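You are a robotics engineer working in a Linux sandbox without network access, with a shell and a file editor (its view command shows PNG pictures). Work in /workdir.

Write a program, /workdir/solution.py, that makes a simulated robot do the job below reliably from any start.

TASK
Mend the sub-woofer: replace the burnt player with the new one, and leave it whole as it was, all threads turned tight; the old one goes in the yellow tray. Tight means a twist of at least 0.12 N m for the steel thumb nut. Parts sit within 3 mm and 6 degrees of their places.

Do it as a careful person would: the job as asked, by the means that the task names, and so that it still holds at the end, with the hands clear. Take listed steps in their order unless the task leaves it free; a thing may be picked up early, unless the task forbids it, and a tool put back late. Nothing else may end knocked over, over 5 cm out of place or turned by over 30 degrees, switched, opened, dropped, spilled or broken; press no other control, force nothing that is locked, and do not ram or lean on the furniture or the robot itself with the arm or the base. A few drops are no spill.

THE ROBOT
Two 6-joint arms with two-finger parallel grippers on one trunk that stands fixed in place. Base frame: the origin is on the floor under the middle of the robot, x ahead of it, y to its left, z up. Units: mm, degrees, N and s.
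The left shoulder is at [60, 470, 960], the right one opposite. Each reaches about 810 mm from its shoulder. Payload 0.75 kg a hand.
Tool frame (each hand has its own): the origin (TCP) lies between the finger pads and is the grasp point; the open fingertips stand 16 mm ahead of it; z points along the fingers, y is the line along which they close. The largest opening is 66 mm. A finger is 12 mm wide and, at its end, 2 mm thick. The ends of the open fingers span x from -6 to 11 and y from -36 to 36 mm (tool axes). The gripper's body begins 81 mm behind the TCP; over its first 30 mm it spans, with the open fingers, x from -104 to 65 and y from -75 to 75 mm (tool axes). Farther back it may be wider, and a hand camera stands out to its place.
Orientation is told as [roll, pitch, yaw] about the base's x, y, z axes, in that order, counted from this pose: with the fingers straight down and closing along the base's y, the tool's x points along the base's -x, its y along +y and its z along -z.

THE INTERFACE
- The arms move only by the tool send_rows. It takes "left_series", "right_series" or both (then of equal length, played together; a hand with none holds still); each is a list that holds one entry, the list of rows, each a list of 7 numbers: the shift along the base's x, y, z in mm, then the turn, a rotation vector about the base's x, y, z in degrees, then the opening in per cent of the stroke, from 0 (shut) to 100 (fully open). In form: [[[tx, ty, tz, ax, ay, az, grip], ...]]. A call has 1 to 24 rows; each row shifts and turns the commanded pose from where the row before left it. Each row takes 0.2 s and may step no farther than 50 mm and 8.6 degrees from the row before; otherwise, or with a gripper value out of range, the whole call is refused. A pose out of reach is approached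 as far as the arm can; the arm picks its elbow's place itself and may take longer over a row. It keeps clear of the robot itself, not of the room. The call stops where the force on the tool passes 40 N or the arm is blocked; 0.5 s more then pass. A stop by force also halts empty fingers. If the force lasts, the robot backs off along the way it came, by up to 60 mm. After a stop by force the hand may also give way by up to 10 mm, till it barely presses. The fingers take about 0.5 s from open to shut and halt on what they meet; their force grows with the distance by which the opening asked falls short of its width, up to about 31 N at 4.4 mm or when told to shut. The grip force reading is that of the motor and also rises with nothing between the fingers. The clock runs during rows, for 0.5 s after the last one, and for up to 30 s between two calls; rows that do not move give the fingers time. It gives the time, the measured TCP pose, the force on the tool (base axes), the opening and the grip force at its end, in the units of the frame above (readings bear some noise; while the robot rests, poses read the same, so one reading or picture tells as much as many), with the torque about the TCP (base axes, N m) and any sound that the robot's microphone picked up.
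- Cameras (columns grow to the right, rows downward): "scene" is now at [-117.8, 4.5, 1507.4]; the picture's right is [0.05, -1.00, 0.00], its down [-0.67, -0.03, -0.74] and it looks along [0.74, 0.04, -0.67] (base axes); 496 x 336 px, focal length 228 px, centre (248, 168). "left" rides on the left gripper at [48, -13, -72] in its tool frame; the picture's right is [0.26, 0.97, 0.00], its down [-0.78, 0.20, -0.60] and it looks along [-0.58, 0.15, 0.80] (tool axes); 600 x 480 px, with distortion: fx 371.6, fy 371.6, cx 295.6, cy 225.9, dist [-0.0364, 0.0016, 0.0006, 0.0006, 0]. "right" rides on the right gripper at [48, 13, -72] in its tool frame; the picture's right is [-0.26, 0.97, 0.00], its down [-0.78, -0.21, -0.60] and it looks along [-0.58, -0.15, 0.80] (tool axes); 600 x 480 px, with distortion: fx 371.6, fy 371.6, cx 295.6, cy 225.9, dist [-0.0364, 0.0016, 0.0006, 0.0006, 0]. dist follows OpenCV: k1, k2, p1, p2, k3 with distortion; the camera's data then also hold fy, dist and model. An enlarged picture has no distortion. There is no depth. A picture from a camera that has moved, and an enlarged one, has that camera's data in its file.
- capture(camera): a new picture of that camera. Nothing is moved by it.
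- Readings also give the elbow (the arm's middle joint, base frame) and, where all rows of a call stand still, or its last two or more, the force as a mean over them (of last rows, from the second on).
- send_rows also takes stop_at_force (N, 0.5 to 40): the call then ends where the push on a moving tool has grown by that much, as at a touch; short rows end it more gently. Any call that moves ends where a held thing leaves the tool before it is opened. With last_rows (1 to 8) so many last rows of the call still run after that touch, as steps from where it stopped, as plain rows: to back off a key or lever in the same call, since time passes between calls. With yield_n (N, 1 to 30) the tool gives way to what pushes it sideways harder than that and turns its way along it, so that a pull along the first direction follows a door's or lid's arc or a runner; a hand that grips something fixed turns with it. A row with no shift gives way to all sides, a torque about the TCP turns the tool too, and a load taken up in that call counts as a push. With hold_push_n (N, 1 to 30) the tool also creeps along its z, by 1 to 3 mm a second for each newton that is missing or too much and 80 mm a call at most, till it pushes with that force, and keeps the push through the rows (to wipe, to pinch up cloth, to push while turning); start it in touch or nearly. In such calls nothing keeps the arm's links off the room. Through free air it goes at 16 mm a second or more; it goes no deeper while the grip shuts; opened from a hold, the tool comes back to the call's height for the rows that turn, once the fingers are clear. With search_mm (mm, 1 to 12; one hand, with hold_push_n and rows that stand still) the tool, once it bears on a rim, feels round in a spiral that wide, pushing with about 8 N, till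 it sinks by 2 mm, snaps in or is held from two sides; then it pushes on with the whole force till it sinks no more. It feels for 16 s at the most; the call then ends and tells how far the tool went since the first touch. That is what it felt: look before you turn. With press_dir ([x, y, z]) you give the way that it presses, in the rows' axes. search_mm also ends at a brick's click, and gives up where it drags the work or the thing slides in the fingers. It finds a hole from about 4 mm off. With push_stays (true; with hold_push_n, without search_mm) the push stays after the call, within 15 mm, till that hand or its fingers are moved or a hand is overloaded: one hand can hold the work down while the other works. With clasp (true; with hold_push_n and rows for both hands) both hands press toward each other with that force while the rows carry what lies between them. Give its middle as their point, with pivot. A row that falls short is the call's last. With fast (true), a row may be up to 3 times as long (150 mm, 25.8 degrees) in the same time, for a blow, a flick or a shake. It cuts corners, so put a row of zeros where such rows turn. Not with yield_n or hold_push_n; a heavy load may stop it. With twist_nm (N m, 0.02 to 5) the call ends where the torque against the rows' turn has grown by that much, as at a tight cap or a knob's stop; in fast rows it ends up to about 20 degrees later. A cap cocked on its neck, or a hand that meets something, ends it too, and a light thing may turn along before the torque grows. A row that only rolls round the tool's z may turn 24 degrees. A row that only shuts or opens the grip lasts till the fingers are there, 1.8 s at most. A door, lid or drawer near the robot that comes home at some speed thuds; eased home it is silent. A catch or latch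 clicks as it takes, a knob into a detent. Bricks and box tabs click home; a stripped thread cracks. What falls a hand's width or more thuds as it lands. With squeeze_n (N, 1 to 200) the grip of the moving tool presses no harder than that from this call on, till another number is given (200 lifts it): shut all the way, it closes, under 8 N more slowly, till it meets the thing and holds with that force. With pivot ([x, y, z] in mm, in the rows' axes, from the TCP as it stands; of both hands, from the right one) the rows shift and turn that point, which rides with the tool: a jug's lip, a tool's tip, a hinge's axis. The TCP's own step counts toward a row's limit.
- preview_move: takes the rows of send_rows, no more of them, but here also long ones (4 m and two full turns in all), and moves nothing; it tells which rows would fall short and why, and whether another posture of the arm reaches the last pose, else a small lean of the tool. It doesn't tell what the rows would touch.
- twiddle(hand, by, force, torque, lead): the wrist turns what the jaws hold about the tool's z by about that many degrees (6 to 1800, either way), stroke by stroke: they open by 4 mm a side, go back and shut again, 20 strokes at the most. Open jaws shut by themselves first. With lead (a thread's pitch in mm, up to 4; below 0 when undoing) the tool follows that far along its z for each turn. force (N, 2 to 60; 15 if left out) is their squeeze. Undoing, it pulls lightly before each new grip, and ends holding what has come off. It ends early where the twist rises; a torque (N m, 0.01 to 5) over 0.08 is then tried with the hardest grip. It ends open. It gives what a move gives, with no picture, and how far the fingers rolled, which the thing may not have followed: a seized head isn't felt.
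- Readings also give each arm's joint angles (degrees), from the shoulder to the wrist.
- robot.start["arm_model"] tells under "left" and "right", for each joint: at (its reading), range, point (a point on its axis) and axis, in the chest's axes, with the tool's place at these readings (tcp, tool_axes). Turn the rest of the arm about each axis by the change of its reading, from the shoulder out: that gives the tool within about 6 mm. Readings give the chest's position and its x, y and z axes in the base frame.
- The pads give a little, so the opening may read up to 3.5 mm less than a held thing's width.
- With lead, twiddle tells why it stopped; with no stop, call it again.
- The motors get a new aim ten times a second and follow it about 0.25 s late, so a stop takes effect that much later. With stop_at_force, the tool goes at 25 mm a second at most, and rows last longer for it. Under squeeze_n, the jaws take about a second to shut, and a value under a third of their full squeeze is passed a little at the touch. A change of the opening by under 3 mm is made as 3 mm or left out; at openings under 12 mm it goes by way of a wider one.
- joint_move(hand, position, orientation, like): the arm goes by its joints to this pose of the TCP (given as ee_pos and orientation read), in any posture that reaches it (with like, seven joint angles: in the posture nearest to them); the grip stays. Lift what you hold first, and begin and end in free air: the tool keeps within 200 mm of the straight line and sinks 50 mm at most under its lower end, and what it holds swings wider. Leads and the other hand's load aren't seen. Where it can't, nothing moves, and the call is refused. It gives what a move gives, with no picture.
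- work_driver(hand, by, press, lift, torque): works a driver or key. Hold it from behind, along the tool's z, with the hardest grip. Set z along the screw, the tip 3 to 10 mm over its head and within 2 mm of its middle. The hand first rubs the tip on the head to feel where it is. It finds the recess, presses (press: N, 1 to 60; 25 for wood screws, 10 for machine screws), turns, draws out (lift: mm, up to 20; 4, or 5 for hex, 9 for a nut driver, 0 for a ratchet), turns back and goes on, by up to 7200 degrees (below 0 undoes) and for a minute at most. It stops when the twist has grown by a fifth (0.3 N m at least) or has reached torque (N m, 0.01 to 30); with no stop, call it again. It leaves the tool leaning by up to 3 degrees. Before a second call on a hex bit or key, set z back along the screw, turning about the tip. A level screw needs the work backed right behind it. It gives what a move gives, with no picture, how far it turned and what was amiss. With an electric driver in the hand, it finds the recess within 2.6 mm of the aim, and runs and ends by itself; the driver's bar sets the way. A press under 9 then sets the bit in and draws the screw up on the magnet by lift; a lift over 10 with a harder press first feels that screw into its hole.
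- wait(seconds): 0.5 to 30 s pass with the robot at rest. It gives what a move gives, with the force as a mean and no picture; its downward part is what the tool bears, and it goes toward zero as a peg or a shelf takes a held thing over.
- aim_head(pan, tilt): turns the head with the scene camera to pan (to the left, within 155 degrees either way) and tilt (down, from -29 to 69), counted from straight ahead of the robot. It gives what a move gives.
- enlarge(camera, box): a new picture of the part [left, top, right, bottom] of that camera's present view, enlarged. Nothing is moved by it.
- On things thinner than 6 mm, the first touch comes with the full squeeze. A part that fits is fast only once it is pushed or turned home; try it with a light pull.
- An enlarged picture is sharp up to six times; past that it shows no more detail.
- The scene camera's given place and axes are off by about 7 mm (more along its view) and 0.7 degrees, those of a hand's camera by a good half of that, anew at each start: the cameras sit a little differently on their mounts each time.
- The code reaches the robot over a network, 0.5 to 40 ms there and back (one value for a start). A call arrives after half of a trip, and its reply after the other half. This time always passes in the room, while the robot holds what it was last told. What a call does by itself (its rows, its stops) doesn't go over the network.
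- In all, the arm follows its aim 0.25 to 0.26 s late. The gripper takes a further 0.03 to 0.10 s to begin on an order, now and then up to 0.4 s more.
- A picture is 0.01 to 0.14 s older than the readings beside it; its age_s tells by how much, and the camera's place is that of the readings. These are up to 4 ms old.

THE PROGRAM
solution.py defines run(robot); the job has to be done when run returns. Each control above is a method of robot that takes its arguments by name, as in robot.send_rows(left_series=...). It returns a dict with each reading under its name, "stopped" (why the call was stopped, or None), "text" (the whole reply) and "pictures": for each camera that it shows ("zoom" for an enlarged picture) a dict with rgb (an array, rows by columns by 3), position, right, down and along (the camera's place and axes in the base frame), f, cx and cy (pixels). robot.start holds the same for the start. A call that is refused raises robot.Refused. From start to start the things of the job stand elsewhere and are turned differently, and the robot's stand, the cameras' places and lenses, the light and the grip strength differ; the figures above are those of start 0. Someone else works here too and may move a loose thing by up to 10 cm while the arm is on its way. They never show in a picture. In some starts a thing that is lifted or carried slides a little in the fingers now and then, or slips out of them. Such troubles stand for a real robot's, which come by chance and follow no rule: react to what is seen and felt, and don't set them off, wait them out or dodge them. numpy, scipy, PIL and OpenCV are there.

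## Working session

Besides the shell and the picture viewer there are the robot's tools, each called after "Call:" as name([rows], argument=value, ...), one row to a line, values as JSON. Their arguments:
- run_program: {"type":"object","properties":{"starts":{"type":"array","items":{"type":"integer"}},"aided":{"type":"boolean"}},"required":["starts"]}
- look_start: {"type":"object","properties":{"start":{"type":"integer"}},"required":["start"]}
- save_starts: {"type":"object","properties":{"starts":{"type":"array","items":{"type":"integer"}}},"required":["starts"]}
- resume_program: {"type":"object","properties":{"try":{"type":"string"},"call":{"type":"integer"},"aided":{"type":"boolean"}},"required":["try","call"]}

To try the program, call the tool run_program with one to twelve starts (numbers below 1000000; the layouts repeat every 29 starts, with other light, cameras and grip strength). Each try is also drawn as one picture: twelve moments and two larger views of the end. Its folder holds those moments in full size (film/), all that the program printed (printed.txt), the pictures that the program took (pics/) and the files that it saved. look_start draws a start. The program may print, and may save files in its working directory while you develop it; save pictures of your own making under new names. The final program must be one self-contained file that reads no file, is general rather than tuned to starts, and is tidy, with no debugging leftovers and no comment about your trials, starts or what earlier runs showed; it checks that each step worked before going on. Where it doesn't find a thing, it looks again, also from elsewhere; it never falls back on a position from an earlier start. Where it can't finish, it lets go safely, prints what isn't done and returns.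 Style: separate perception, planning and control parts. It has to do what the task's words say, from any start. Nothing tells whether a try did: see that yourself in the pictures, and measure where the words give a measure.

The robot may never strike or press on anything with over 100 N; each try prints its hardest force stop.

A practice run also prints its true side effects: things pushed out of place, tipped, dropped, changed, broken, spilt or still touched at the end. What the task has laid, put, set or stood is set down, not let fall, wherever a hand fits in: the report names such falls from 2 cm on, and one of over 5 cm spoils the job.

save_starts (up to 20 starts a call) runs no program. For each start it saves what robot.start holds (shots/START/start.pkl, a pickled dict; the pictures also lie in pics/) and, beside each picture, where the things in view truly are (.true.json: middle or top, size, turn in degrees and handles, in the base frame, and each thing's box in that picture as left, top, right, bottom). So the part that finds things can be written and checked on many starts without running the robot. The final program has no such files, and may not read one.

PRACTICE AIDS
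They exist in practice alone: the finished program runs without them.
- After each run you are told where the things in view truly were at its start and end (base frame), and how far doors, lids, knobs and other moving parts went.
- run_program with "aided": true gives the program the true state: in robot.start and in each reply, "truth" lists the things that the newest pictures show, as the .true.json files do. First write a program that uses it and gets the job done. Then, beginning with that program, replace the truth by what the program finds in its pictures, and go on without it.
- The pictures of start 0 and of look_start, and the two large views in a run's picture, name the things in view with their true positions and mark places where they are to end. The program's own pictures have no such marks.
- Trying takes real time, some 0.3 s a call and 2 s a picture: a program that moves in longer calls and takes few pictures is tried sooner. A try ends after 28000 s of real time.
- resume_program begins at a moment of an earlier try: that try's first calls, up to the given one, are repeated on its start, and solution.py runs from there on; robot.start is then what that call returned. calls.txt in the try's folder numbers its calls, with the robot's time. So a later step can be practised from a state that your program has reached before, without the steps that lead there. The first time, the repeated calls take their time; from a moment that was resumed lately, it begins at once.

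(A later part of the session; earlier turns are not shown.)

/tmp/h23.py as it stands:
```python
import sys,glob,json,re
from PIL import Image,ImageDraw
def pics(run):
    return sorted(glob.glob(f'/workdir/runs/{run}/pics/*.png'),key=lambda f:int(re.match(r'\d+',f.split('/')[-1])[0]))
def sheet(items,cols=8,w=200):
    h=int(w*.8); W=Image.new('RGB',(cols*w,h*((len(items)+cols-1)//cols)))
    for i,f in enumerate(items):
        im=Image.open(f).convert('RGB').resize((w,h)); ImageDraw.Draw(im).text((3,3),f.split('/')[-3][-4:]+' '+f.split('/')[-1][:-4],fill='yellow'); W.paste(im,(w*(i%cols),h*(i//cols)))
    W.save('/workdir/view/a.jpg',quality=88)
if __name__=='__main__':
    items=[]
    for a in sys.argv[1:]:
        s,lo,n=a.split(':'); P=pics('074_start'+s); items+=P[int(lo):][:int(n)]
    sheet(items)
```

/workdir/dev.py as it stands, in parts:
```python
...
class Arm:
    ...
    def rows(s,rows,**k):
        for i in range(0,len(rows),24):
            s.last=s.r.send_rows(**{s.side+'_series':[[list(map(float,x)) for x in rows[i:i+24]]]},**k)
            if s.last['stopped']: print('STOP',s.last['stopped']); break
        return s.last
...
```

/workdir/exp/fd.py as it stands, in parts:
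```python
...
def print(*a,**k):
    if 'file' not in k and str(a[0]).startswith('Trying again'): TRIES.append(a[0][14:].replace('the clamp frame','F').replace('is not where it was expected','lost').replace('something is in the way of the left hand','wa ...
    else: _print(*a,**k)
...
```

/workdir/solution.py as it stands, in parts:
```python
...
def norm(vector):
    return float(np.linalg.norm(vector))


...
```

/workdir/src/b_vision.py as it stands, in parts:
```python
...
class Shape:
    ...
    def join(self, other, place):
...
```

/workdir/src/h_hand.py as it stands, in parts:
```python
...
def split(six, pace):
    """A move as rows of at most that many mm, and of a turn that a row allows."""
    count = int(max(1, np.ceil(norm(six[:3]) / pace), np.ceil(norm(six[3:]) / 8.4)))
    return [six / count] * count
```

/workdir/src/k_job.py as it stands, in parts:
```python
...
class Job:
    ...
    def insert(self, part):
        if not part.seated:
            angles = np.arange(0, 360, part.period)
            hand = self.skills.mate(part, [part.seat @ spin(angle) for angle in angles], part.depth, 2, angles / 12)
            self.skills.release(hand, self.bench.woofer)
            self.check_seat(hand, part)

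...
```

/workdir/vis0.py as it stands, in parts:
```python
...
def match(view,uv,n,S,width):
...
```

View /workdir/view/a.jpg

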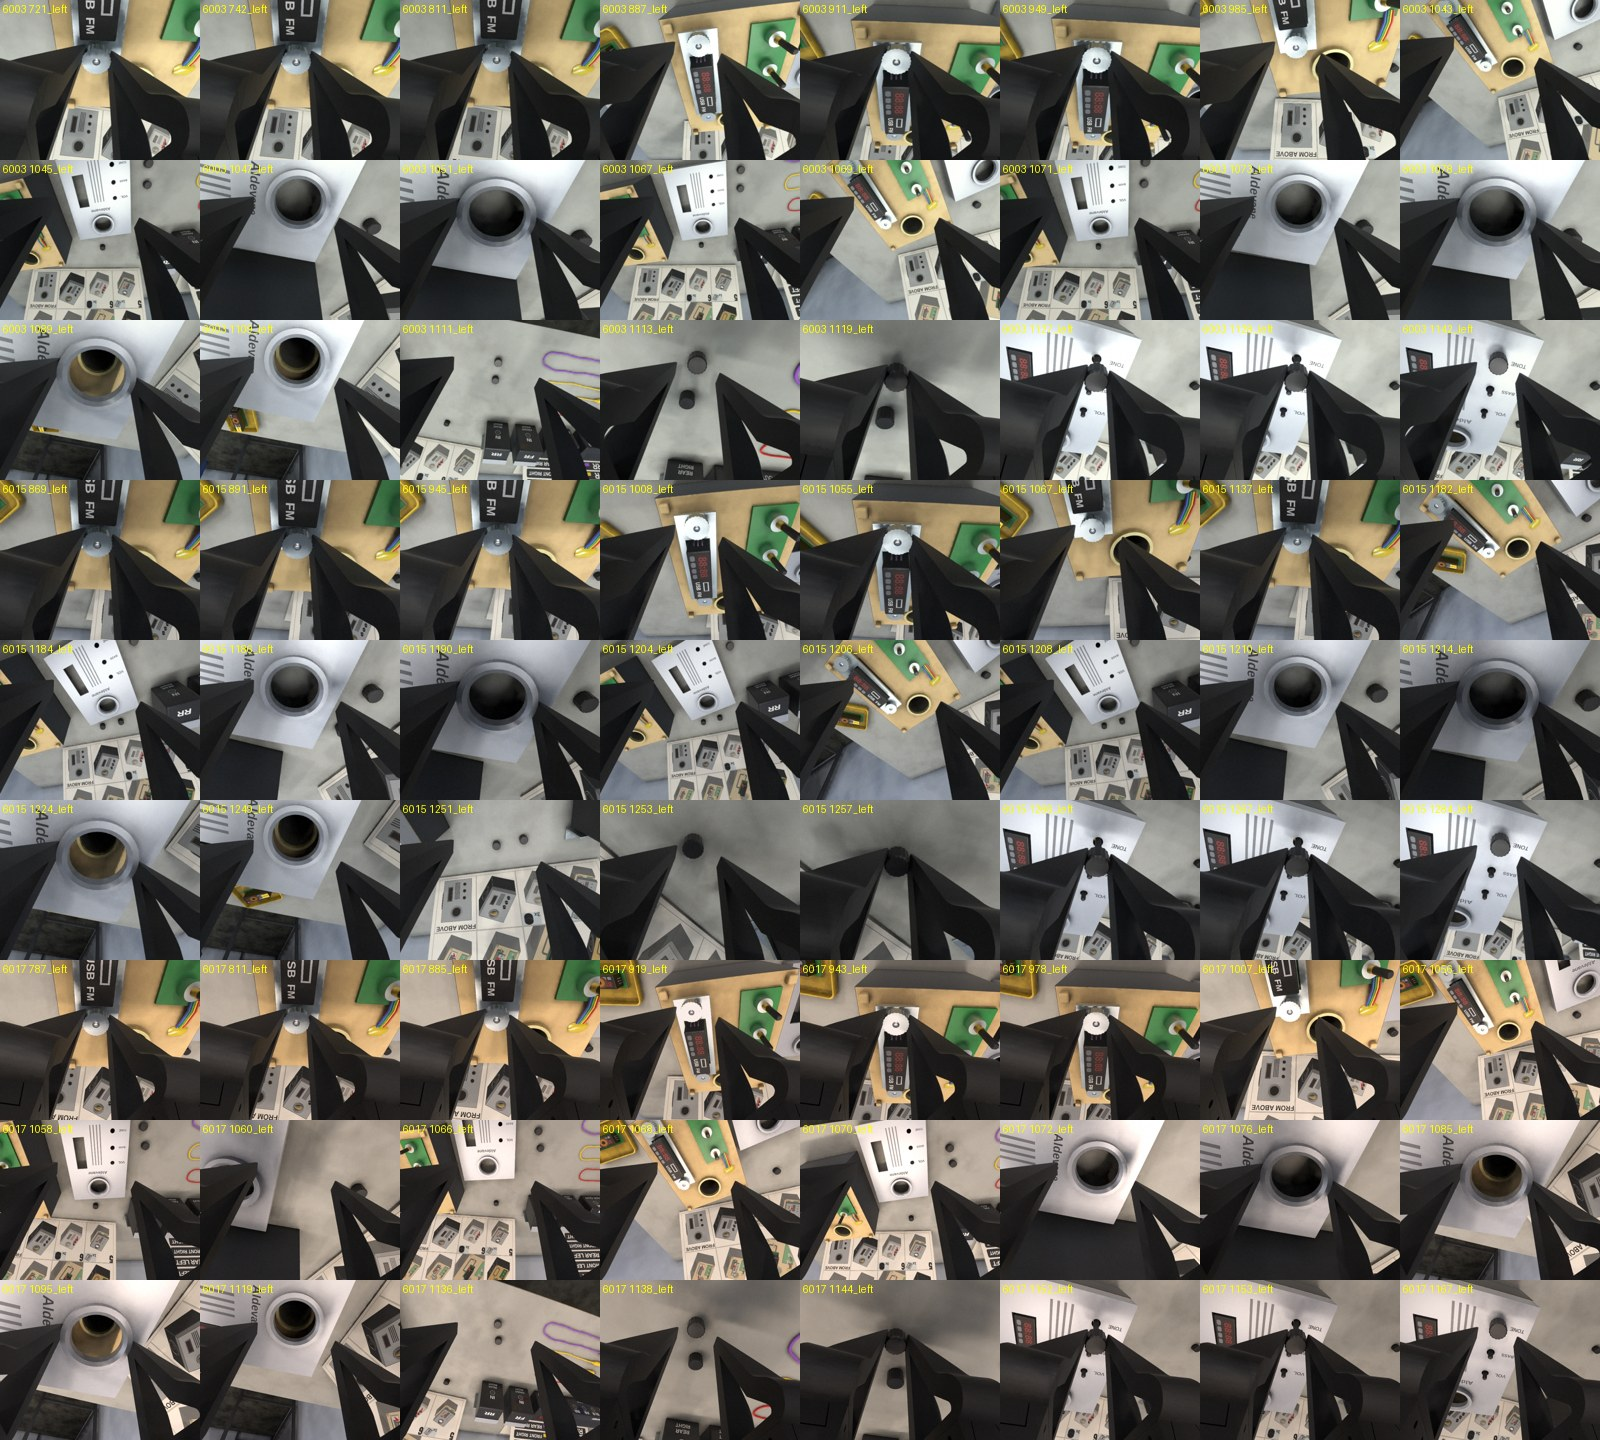

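```bash
cd /workdir && python3 - <<'E'
import sys; sys.path.insert(0,'/tmp')
from h23 import *
def span(s,lo,hi): return [f for f in pics('074_start%d'%s) if lo<=int(re.match(r'\d+',f.split('/')[-1])[0])<=hi and 'scene' not in f]
for s in (6005,6007,6009,6013,6015,6021):
    print(s,' '.join(f.split('/')[-1][:-4].replace('_left','').replace('_right','r').replace('_zoom','z').lstrip('0') for f in span(s,60,760)))
E
python3 /tmp/h23.py 6005:88:40 6007:80:32; cp view/a.jpg view/b.jpg; python3 /tmp/h23.py 6009:92:24 6015:100:32 6025:-16:16
```

```text
6005 60z 62z 65 94 97 101 121 131 133 137 202 212 215 219 236 248 251 256 325 335 339 346 351 356 360 365 369 374 378 383 393 406 407 416 419 427 431 436 440 445 449 453 458 462 469 485 486 494 496 500 518 519 527 529z 531z 533 536 550 566 567 569 571 573 578 580 582 585 595 596 611 612 614 620 631 632 649 654 658 669 670 687 690 694 704 705 716 717 730 734 748 752 756 760
6007 60z 62z 65 95 98 101 121 133 136 139 153 166 168 172 235 244 247 251 327 337 340 348 352 357 362 366 371 375 380 384 393 406 407 415 418 426 431 435 439 444 448 453 457 461 467 481 482 490 492 496 514 515 521 523z 525z 527 530 544 561 562 564 566 568 571 578 579 589 590 592 597 608 609 615 617 620 629 630 641 645 657 661 665 670 674 678 683 686 696 697 708 712 725 729 733 738 742 746
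6009 60z 62z 64 89 91 100 117 132 134 138 156 169 171 174 238 249 253 257 281 292 296 304 308 313 318 322 327 331 336 340 349 361 362 371 374 385 389 394 398 403 407 411 416 420 425 441 442 450 452 460 477 478 485 487z 489z 491 496 510 528 529 531 535r 537r 543r 554r 568r 569r 572 575 580 582 584 591 602 603 614 616 623 633 634 650 653 656 665 666 680 685 697 702 706 710 714 719 724 727 737 738 755 759
6013 60z 62z 64z 67 95 98 101 122 134 137 142 162 173 176 180 200 210 214 220 291 300 303 312 317 322 326 331 336 340 345 349 359 371 372 380 384 392 397 401 406 410 415 419 423 428 433 446 447 456 458 462 479 483 502 503 511 513z 515z 518r 521r 533r 548r 549r 551r 553r 555r 558r 565r 566r 577r 578r 583 587 598 599 614 618 621 630 631 642 647 657 661 666 670 674 679 684 687 697 698 709 714 725 729 734 738 742 746
6015 60z 62z 65 69 75 86 96 99 121 123z 125 128 196 207 209z 211 214 234 242 244z 246 249 266 274 276z 279 283 350 358 362 374 378 383 388 392 397 401 406 410 417 430 431 439 442 451 456 460 464 469 473 478 482 486 493 506 507 515 517 522 541 542 548 550z 553r 556r 569r 585r 586r 588r 591 593 598 600 602 607 615 616 624 625 636 637 639 644 654 655 674 677 682 691 692 707 711 724 728 732 736 741 745 750 753
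6021 61z 63z 66 102 105 108 173 182 185 188 206 216 218 222 241 252 255 260 327 335 338 346 351 356 360 365 369 374 379 383 389 403 404 412 415 423 427 432 436 441 445 450 454 459 464 478 479 487 490 494 512 516 533 534 541 543z 545z 549r 552r 566r 585r 586r 588r 590r 593r 598r 610r 611r 623r 624r 639r 640r 645 649 660 661 677 680 683 693 694 705 709 723 727 732 736 740 744 750 753
```

View /workdir/view/b.jpg

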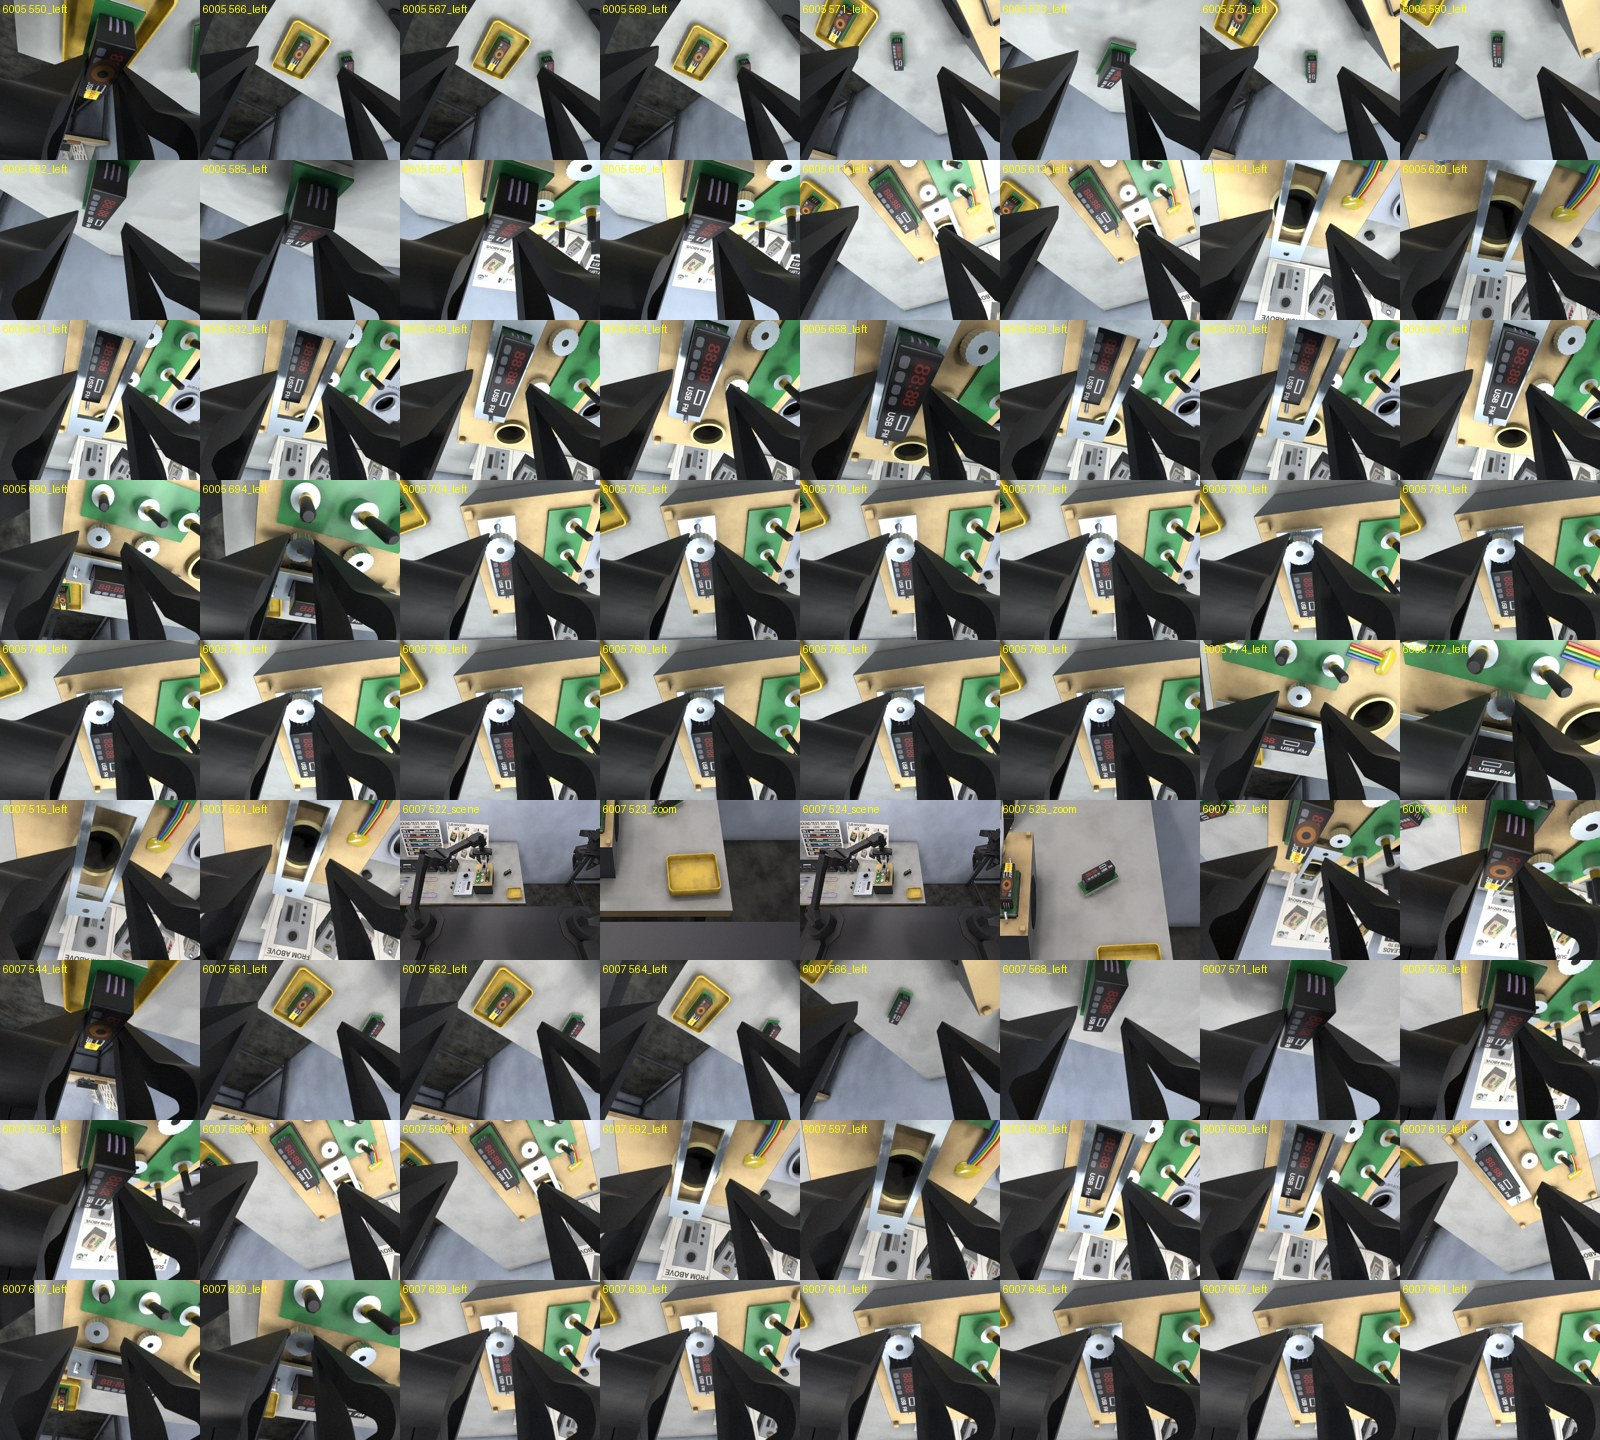

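View /workdir/view/a.jpg

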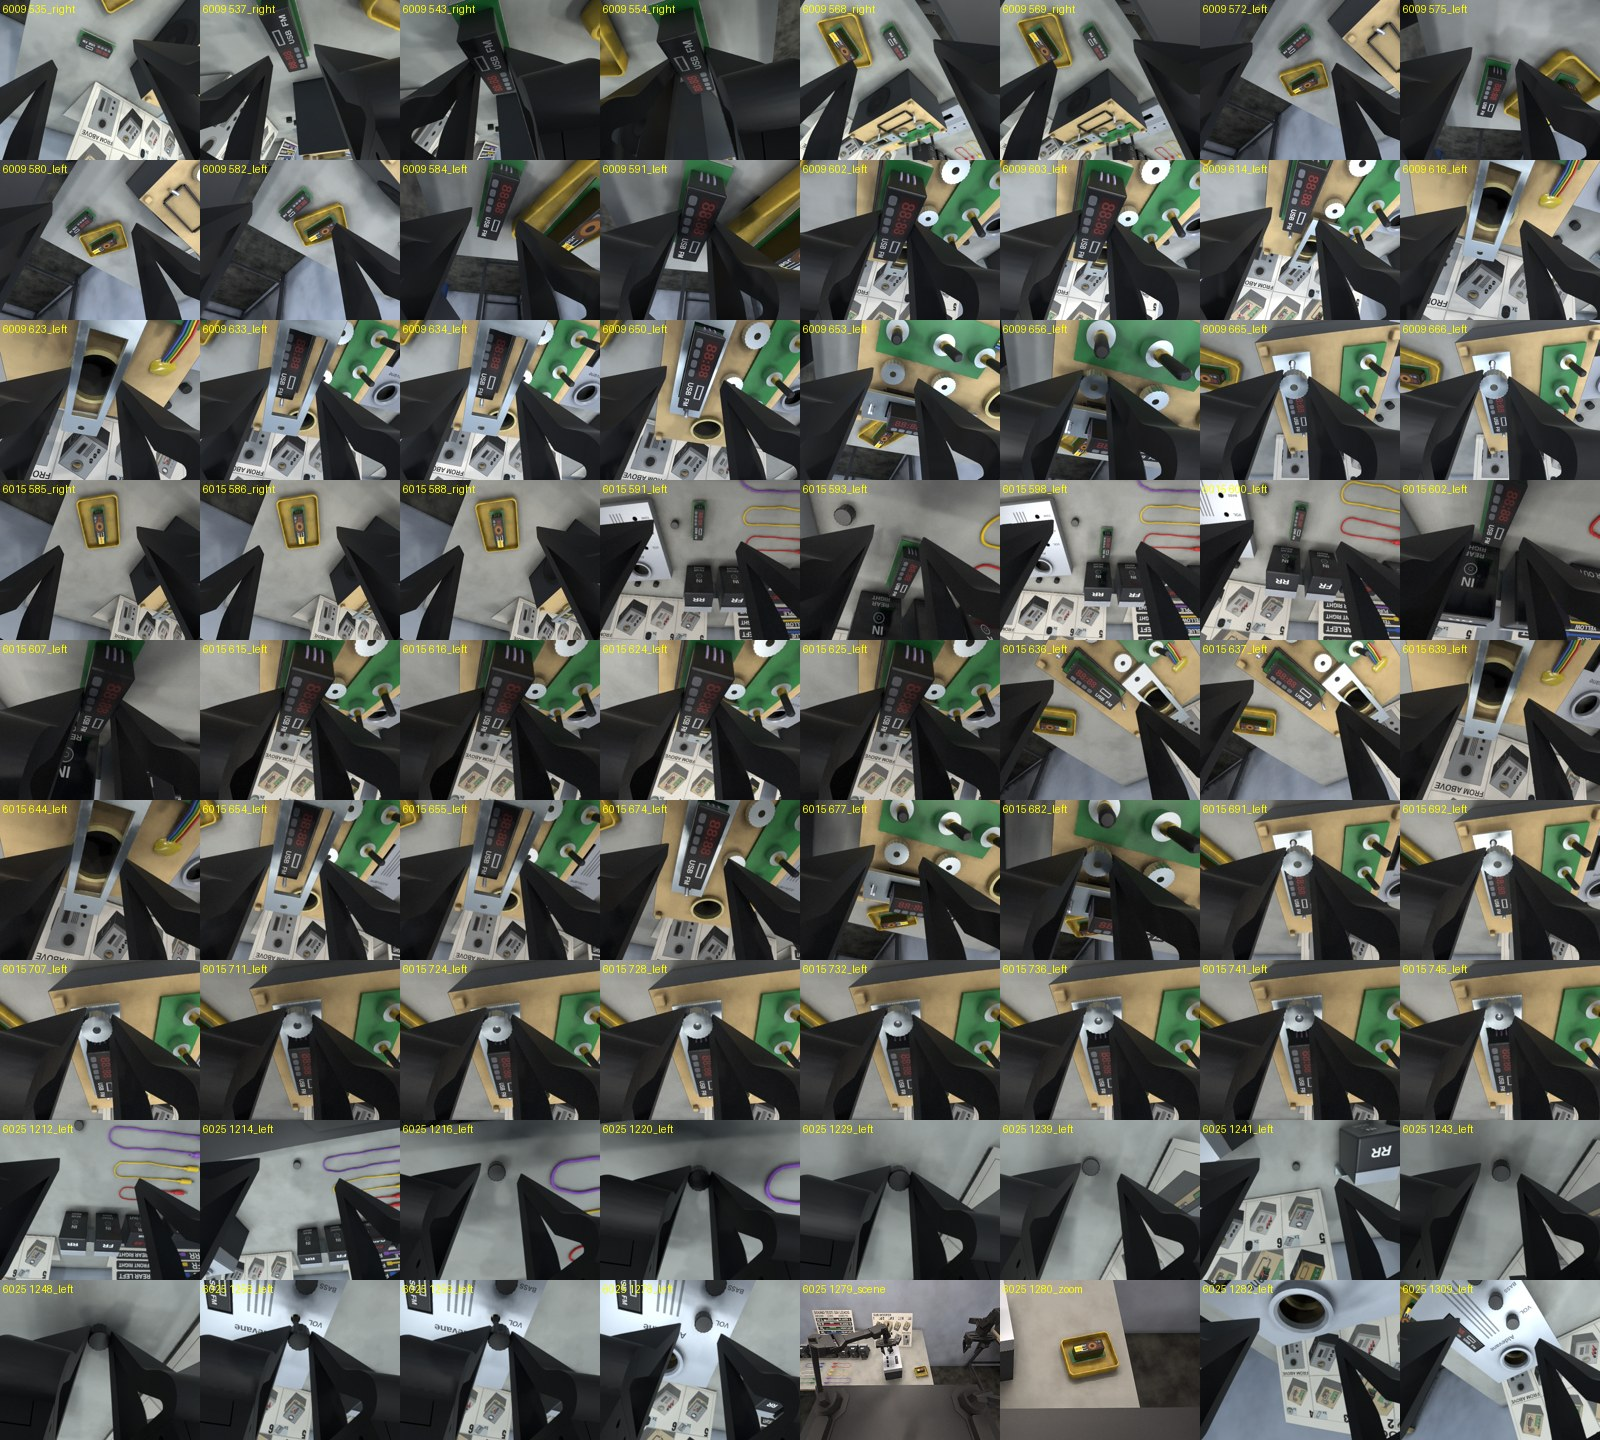

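```bash
cd /workdir && for s in 6013 6021; do grep -n joint_move runs/074_start$s/calls.txt | tr '\n' ';' | cut -c1-400; echo; done; python3 - <<'E'
import sys; sys.path.insert(0,'/tmp')
from h23 import *
def span(s,lo,hi): return [f for f in pics('074_start%d'%s) if lo<=int(re.match(r'\d+',f.split('/')[-1])[0])<=hi and 'scene' not in f]
sheet(span(6013,456,511)+span(6021,487,541),cols=6,w=260)
E
```

```text
1:1 0.8 s joint_move;3:3 5.0 s joint_move;241:241 334.1 s joint_move;427:427 765.6 s joint_move;428:428 766.4 s joint_move;

1:1 1.3 s joint_move;3:3 5.9 s joint_move;137:137 194.0 s joint_move;274:274 370.8 s joint_move;457:457 823.0 s joint_move;458:458 823.7 s joint_move;
```

View /workdir/view/a.jpg

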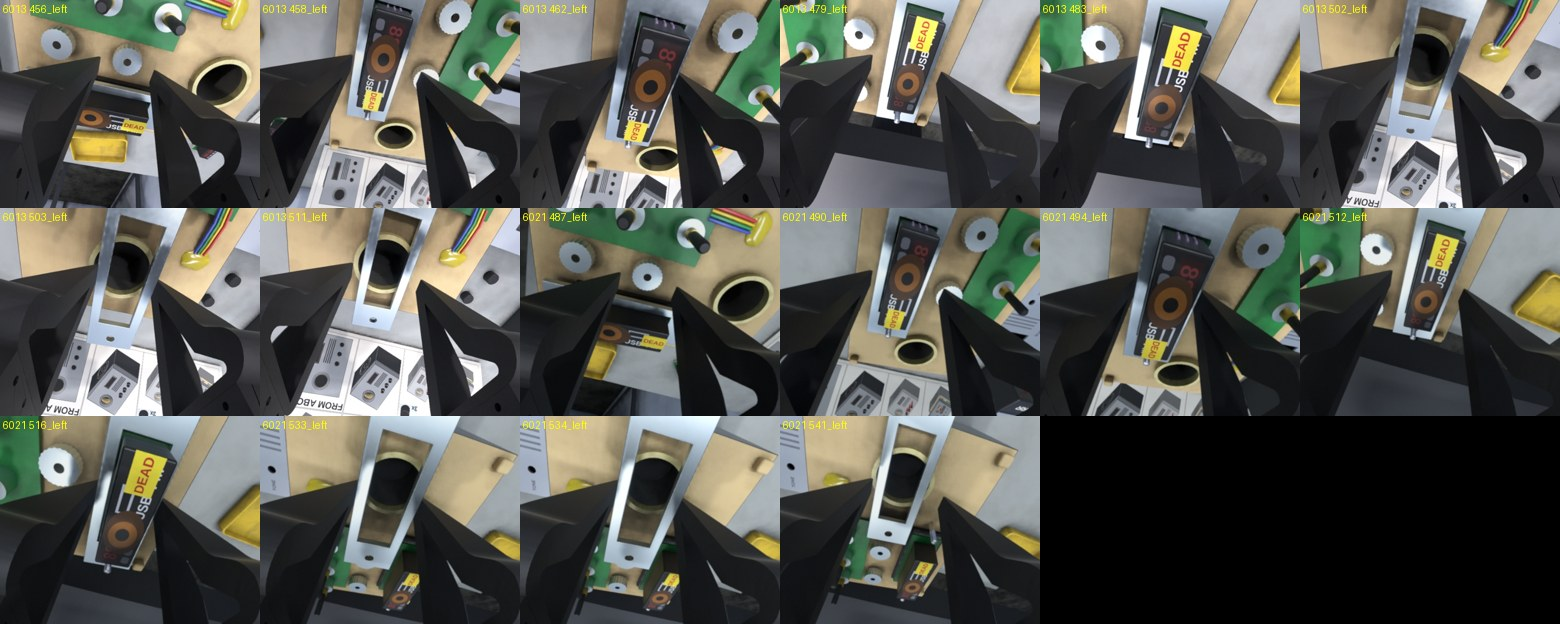

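```bash
cd /workdir && cat > /tmp/meas.py <<'E'
import numpy as np
SEATS=[(-30,-38,866),(-30,-38,861.5),(-76,38,890),(-40,38,890),(-4,38,890)]
def check(rows):
    for line in rows.strip().splitlines():
        s,*g=line.split('|'); g=[np.array(x.split(),float) for x in g]; p=g[0]; a=np.radians(p[3]+90)
        R=np.array([[np.cos(a),-np.sin(a)],[np.sin(a),np.cos(a)]])
        off=[np.linalg.norm(np.r_[p[:2]+R@k[:2],k[2]]-x[:3]) for k,x in zip(np.array(SEATS),g[1:])]
        print(s,'panel z',p[2],'worst mm %.1f'%max(off),'player/frame deg',[abs((x[3]-p[3]+90)%180-90) if i else abs((x[3]-p[3]+180)%360-180) for i,x in enumerate(g[1:3])])
if __name__=='__main__': check('''
6003|497 107 870 -95|464 72 866 -95|464 73 861 -95|425 152 890|461 148 890|497 145 890
6005|497 107 870 -95|464 71 866 -95|464 72 861 -95|425 151 890|460 148 890|496 145 890
6007|498 107 870 -94|465 72 866 -94|465 72 861 -94|424 150 890|460 148 890|496 145 890
6009|446 105 870 -96|412 70 866 -96|411 71 861 -96|374 150 890|410 147 890|446 143 890
6011|496 108 870 -96|462 73 866 -95|462 74 861 -96|424 153 890|460 150 890|496 146 890
6013|447 59 870 -96|414 24 866 -96|413 24 861 -97|376 105 890|412 101 890|448 97 890
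6015|396 53 870 -87|368 13 866 -88|368 13 862 -88|318 87 890|354 89 890|390 90 890
6017|548 147 870 -87|520 108 866 -87|519 108 861 -87|470 181 890|506 183 890|542 185 890
6019|447 61 870 -95|414 26 866 -95|413 26 861 -95|375 106 890|411 102 890|447 99 890
6021|444 0 870 -87|416 -39 866 -87|415 -39 861 -87|366 34 890|402 36 890|438 38 890
6023|494 109 870 -96|460 74 866 -96|460 74 861 -96|423 154 890|458 151 890|494 147 890
6025|443 -3 870 -87|415 -43 866 -87|415 -42 861 -86|365 31 890|401 33 890|437 35 890''')
E
python3 /tmp/meas.py; cmp solution.py old/final_074.py
```

```text
6003 panel z 870.0 worst mm 1.4 player/frame deg [np.float64(0.0), np.float64(0.0)]
6005 panel z 870.0 worst mm 0.8 player/frame deg [np.float64(0.0), np.float64(0.0)]
6007 panel z 870.0 worst mm 1.0 player/frame deg [np.float64(0.0), np.float64(0.0)]
6009 panel z 870.0 worst mm 1.4 player/frame deg [np.float64(0.0), np.float64(0.0)]
6011 panel z 870.0 worst mm 0.8 player/frame deg [np.float64(1.0), np.float64(0.0)]
6013 panel z 870.0 worst mm 1.0 player/frame deg [np.float64(0.0), np.float64(1.0)]
6015 panel z 870.0 worst mm 0.7 player/frame deg [np.float64(1.0), np.float64(1.0)]
6017 panel z 870.0 worst mm 1.3 player/frame deg [np.float64(0.0), np.float64(0.0)]
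6019 panel z 870.0 worst mm 1.0 player/frame deg [np.float64(0.0), np.float64(0.0)]
6021 panel z 870.0 worst mm 1.3 player/frame deg [np.float64(0.0), np.float64(0.0)]
6023 panel z 870.0 worst mm 1.0 player/frame deg [np.float64(0.0), np.float64(0.0)]
6025 panel z 870.0 worst mm 0.7 player/frame deg [np.float64(0.0), np.float64(1.0)]
```

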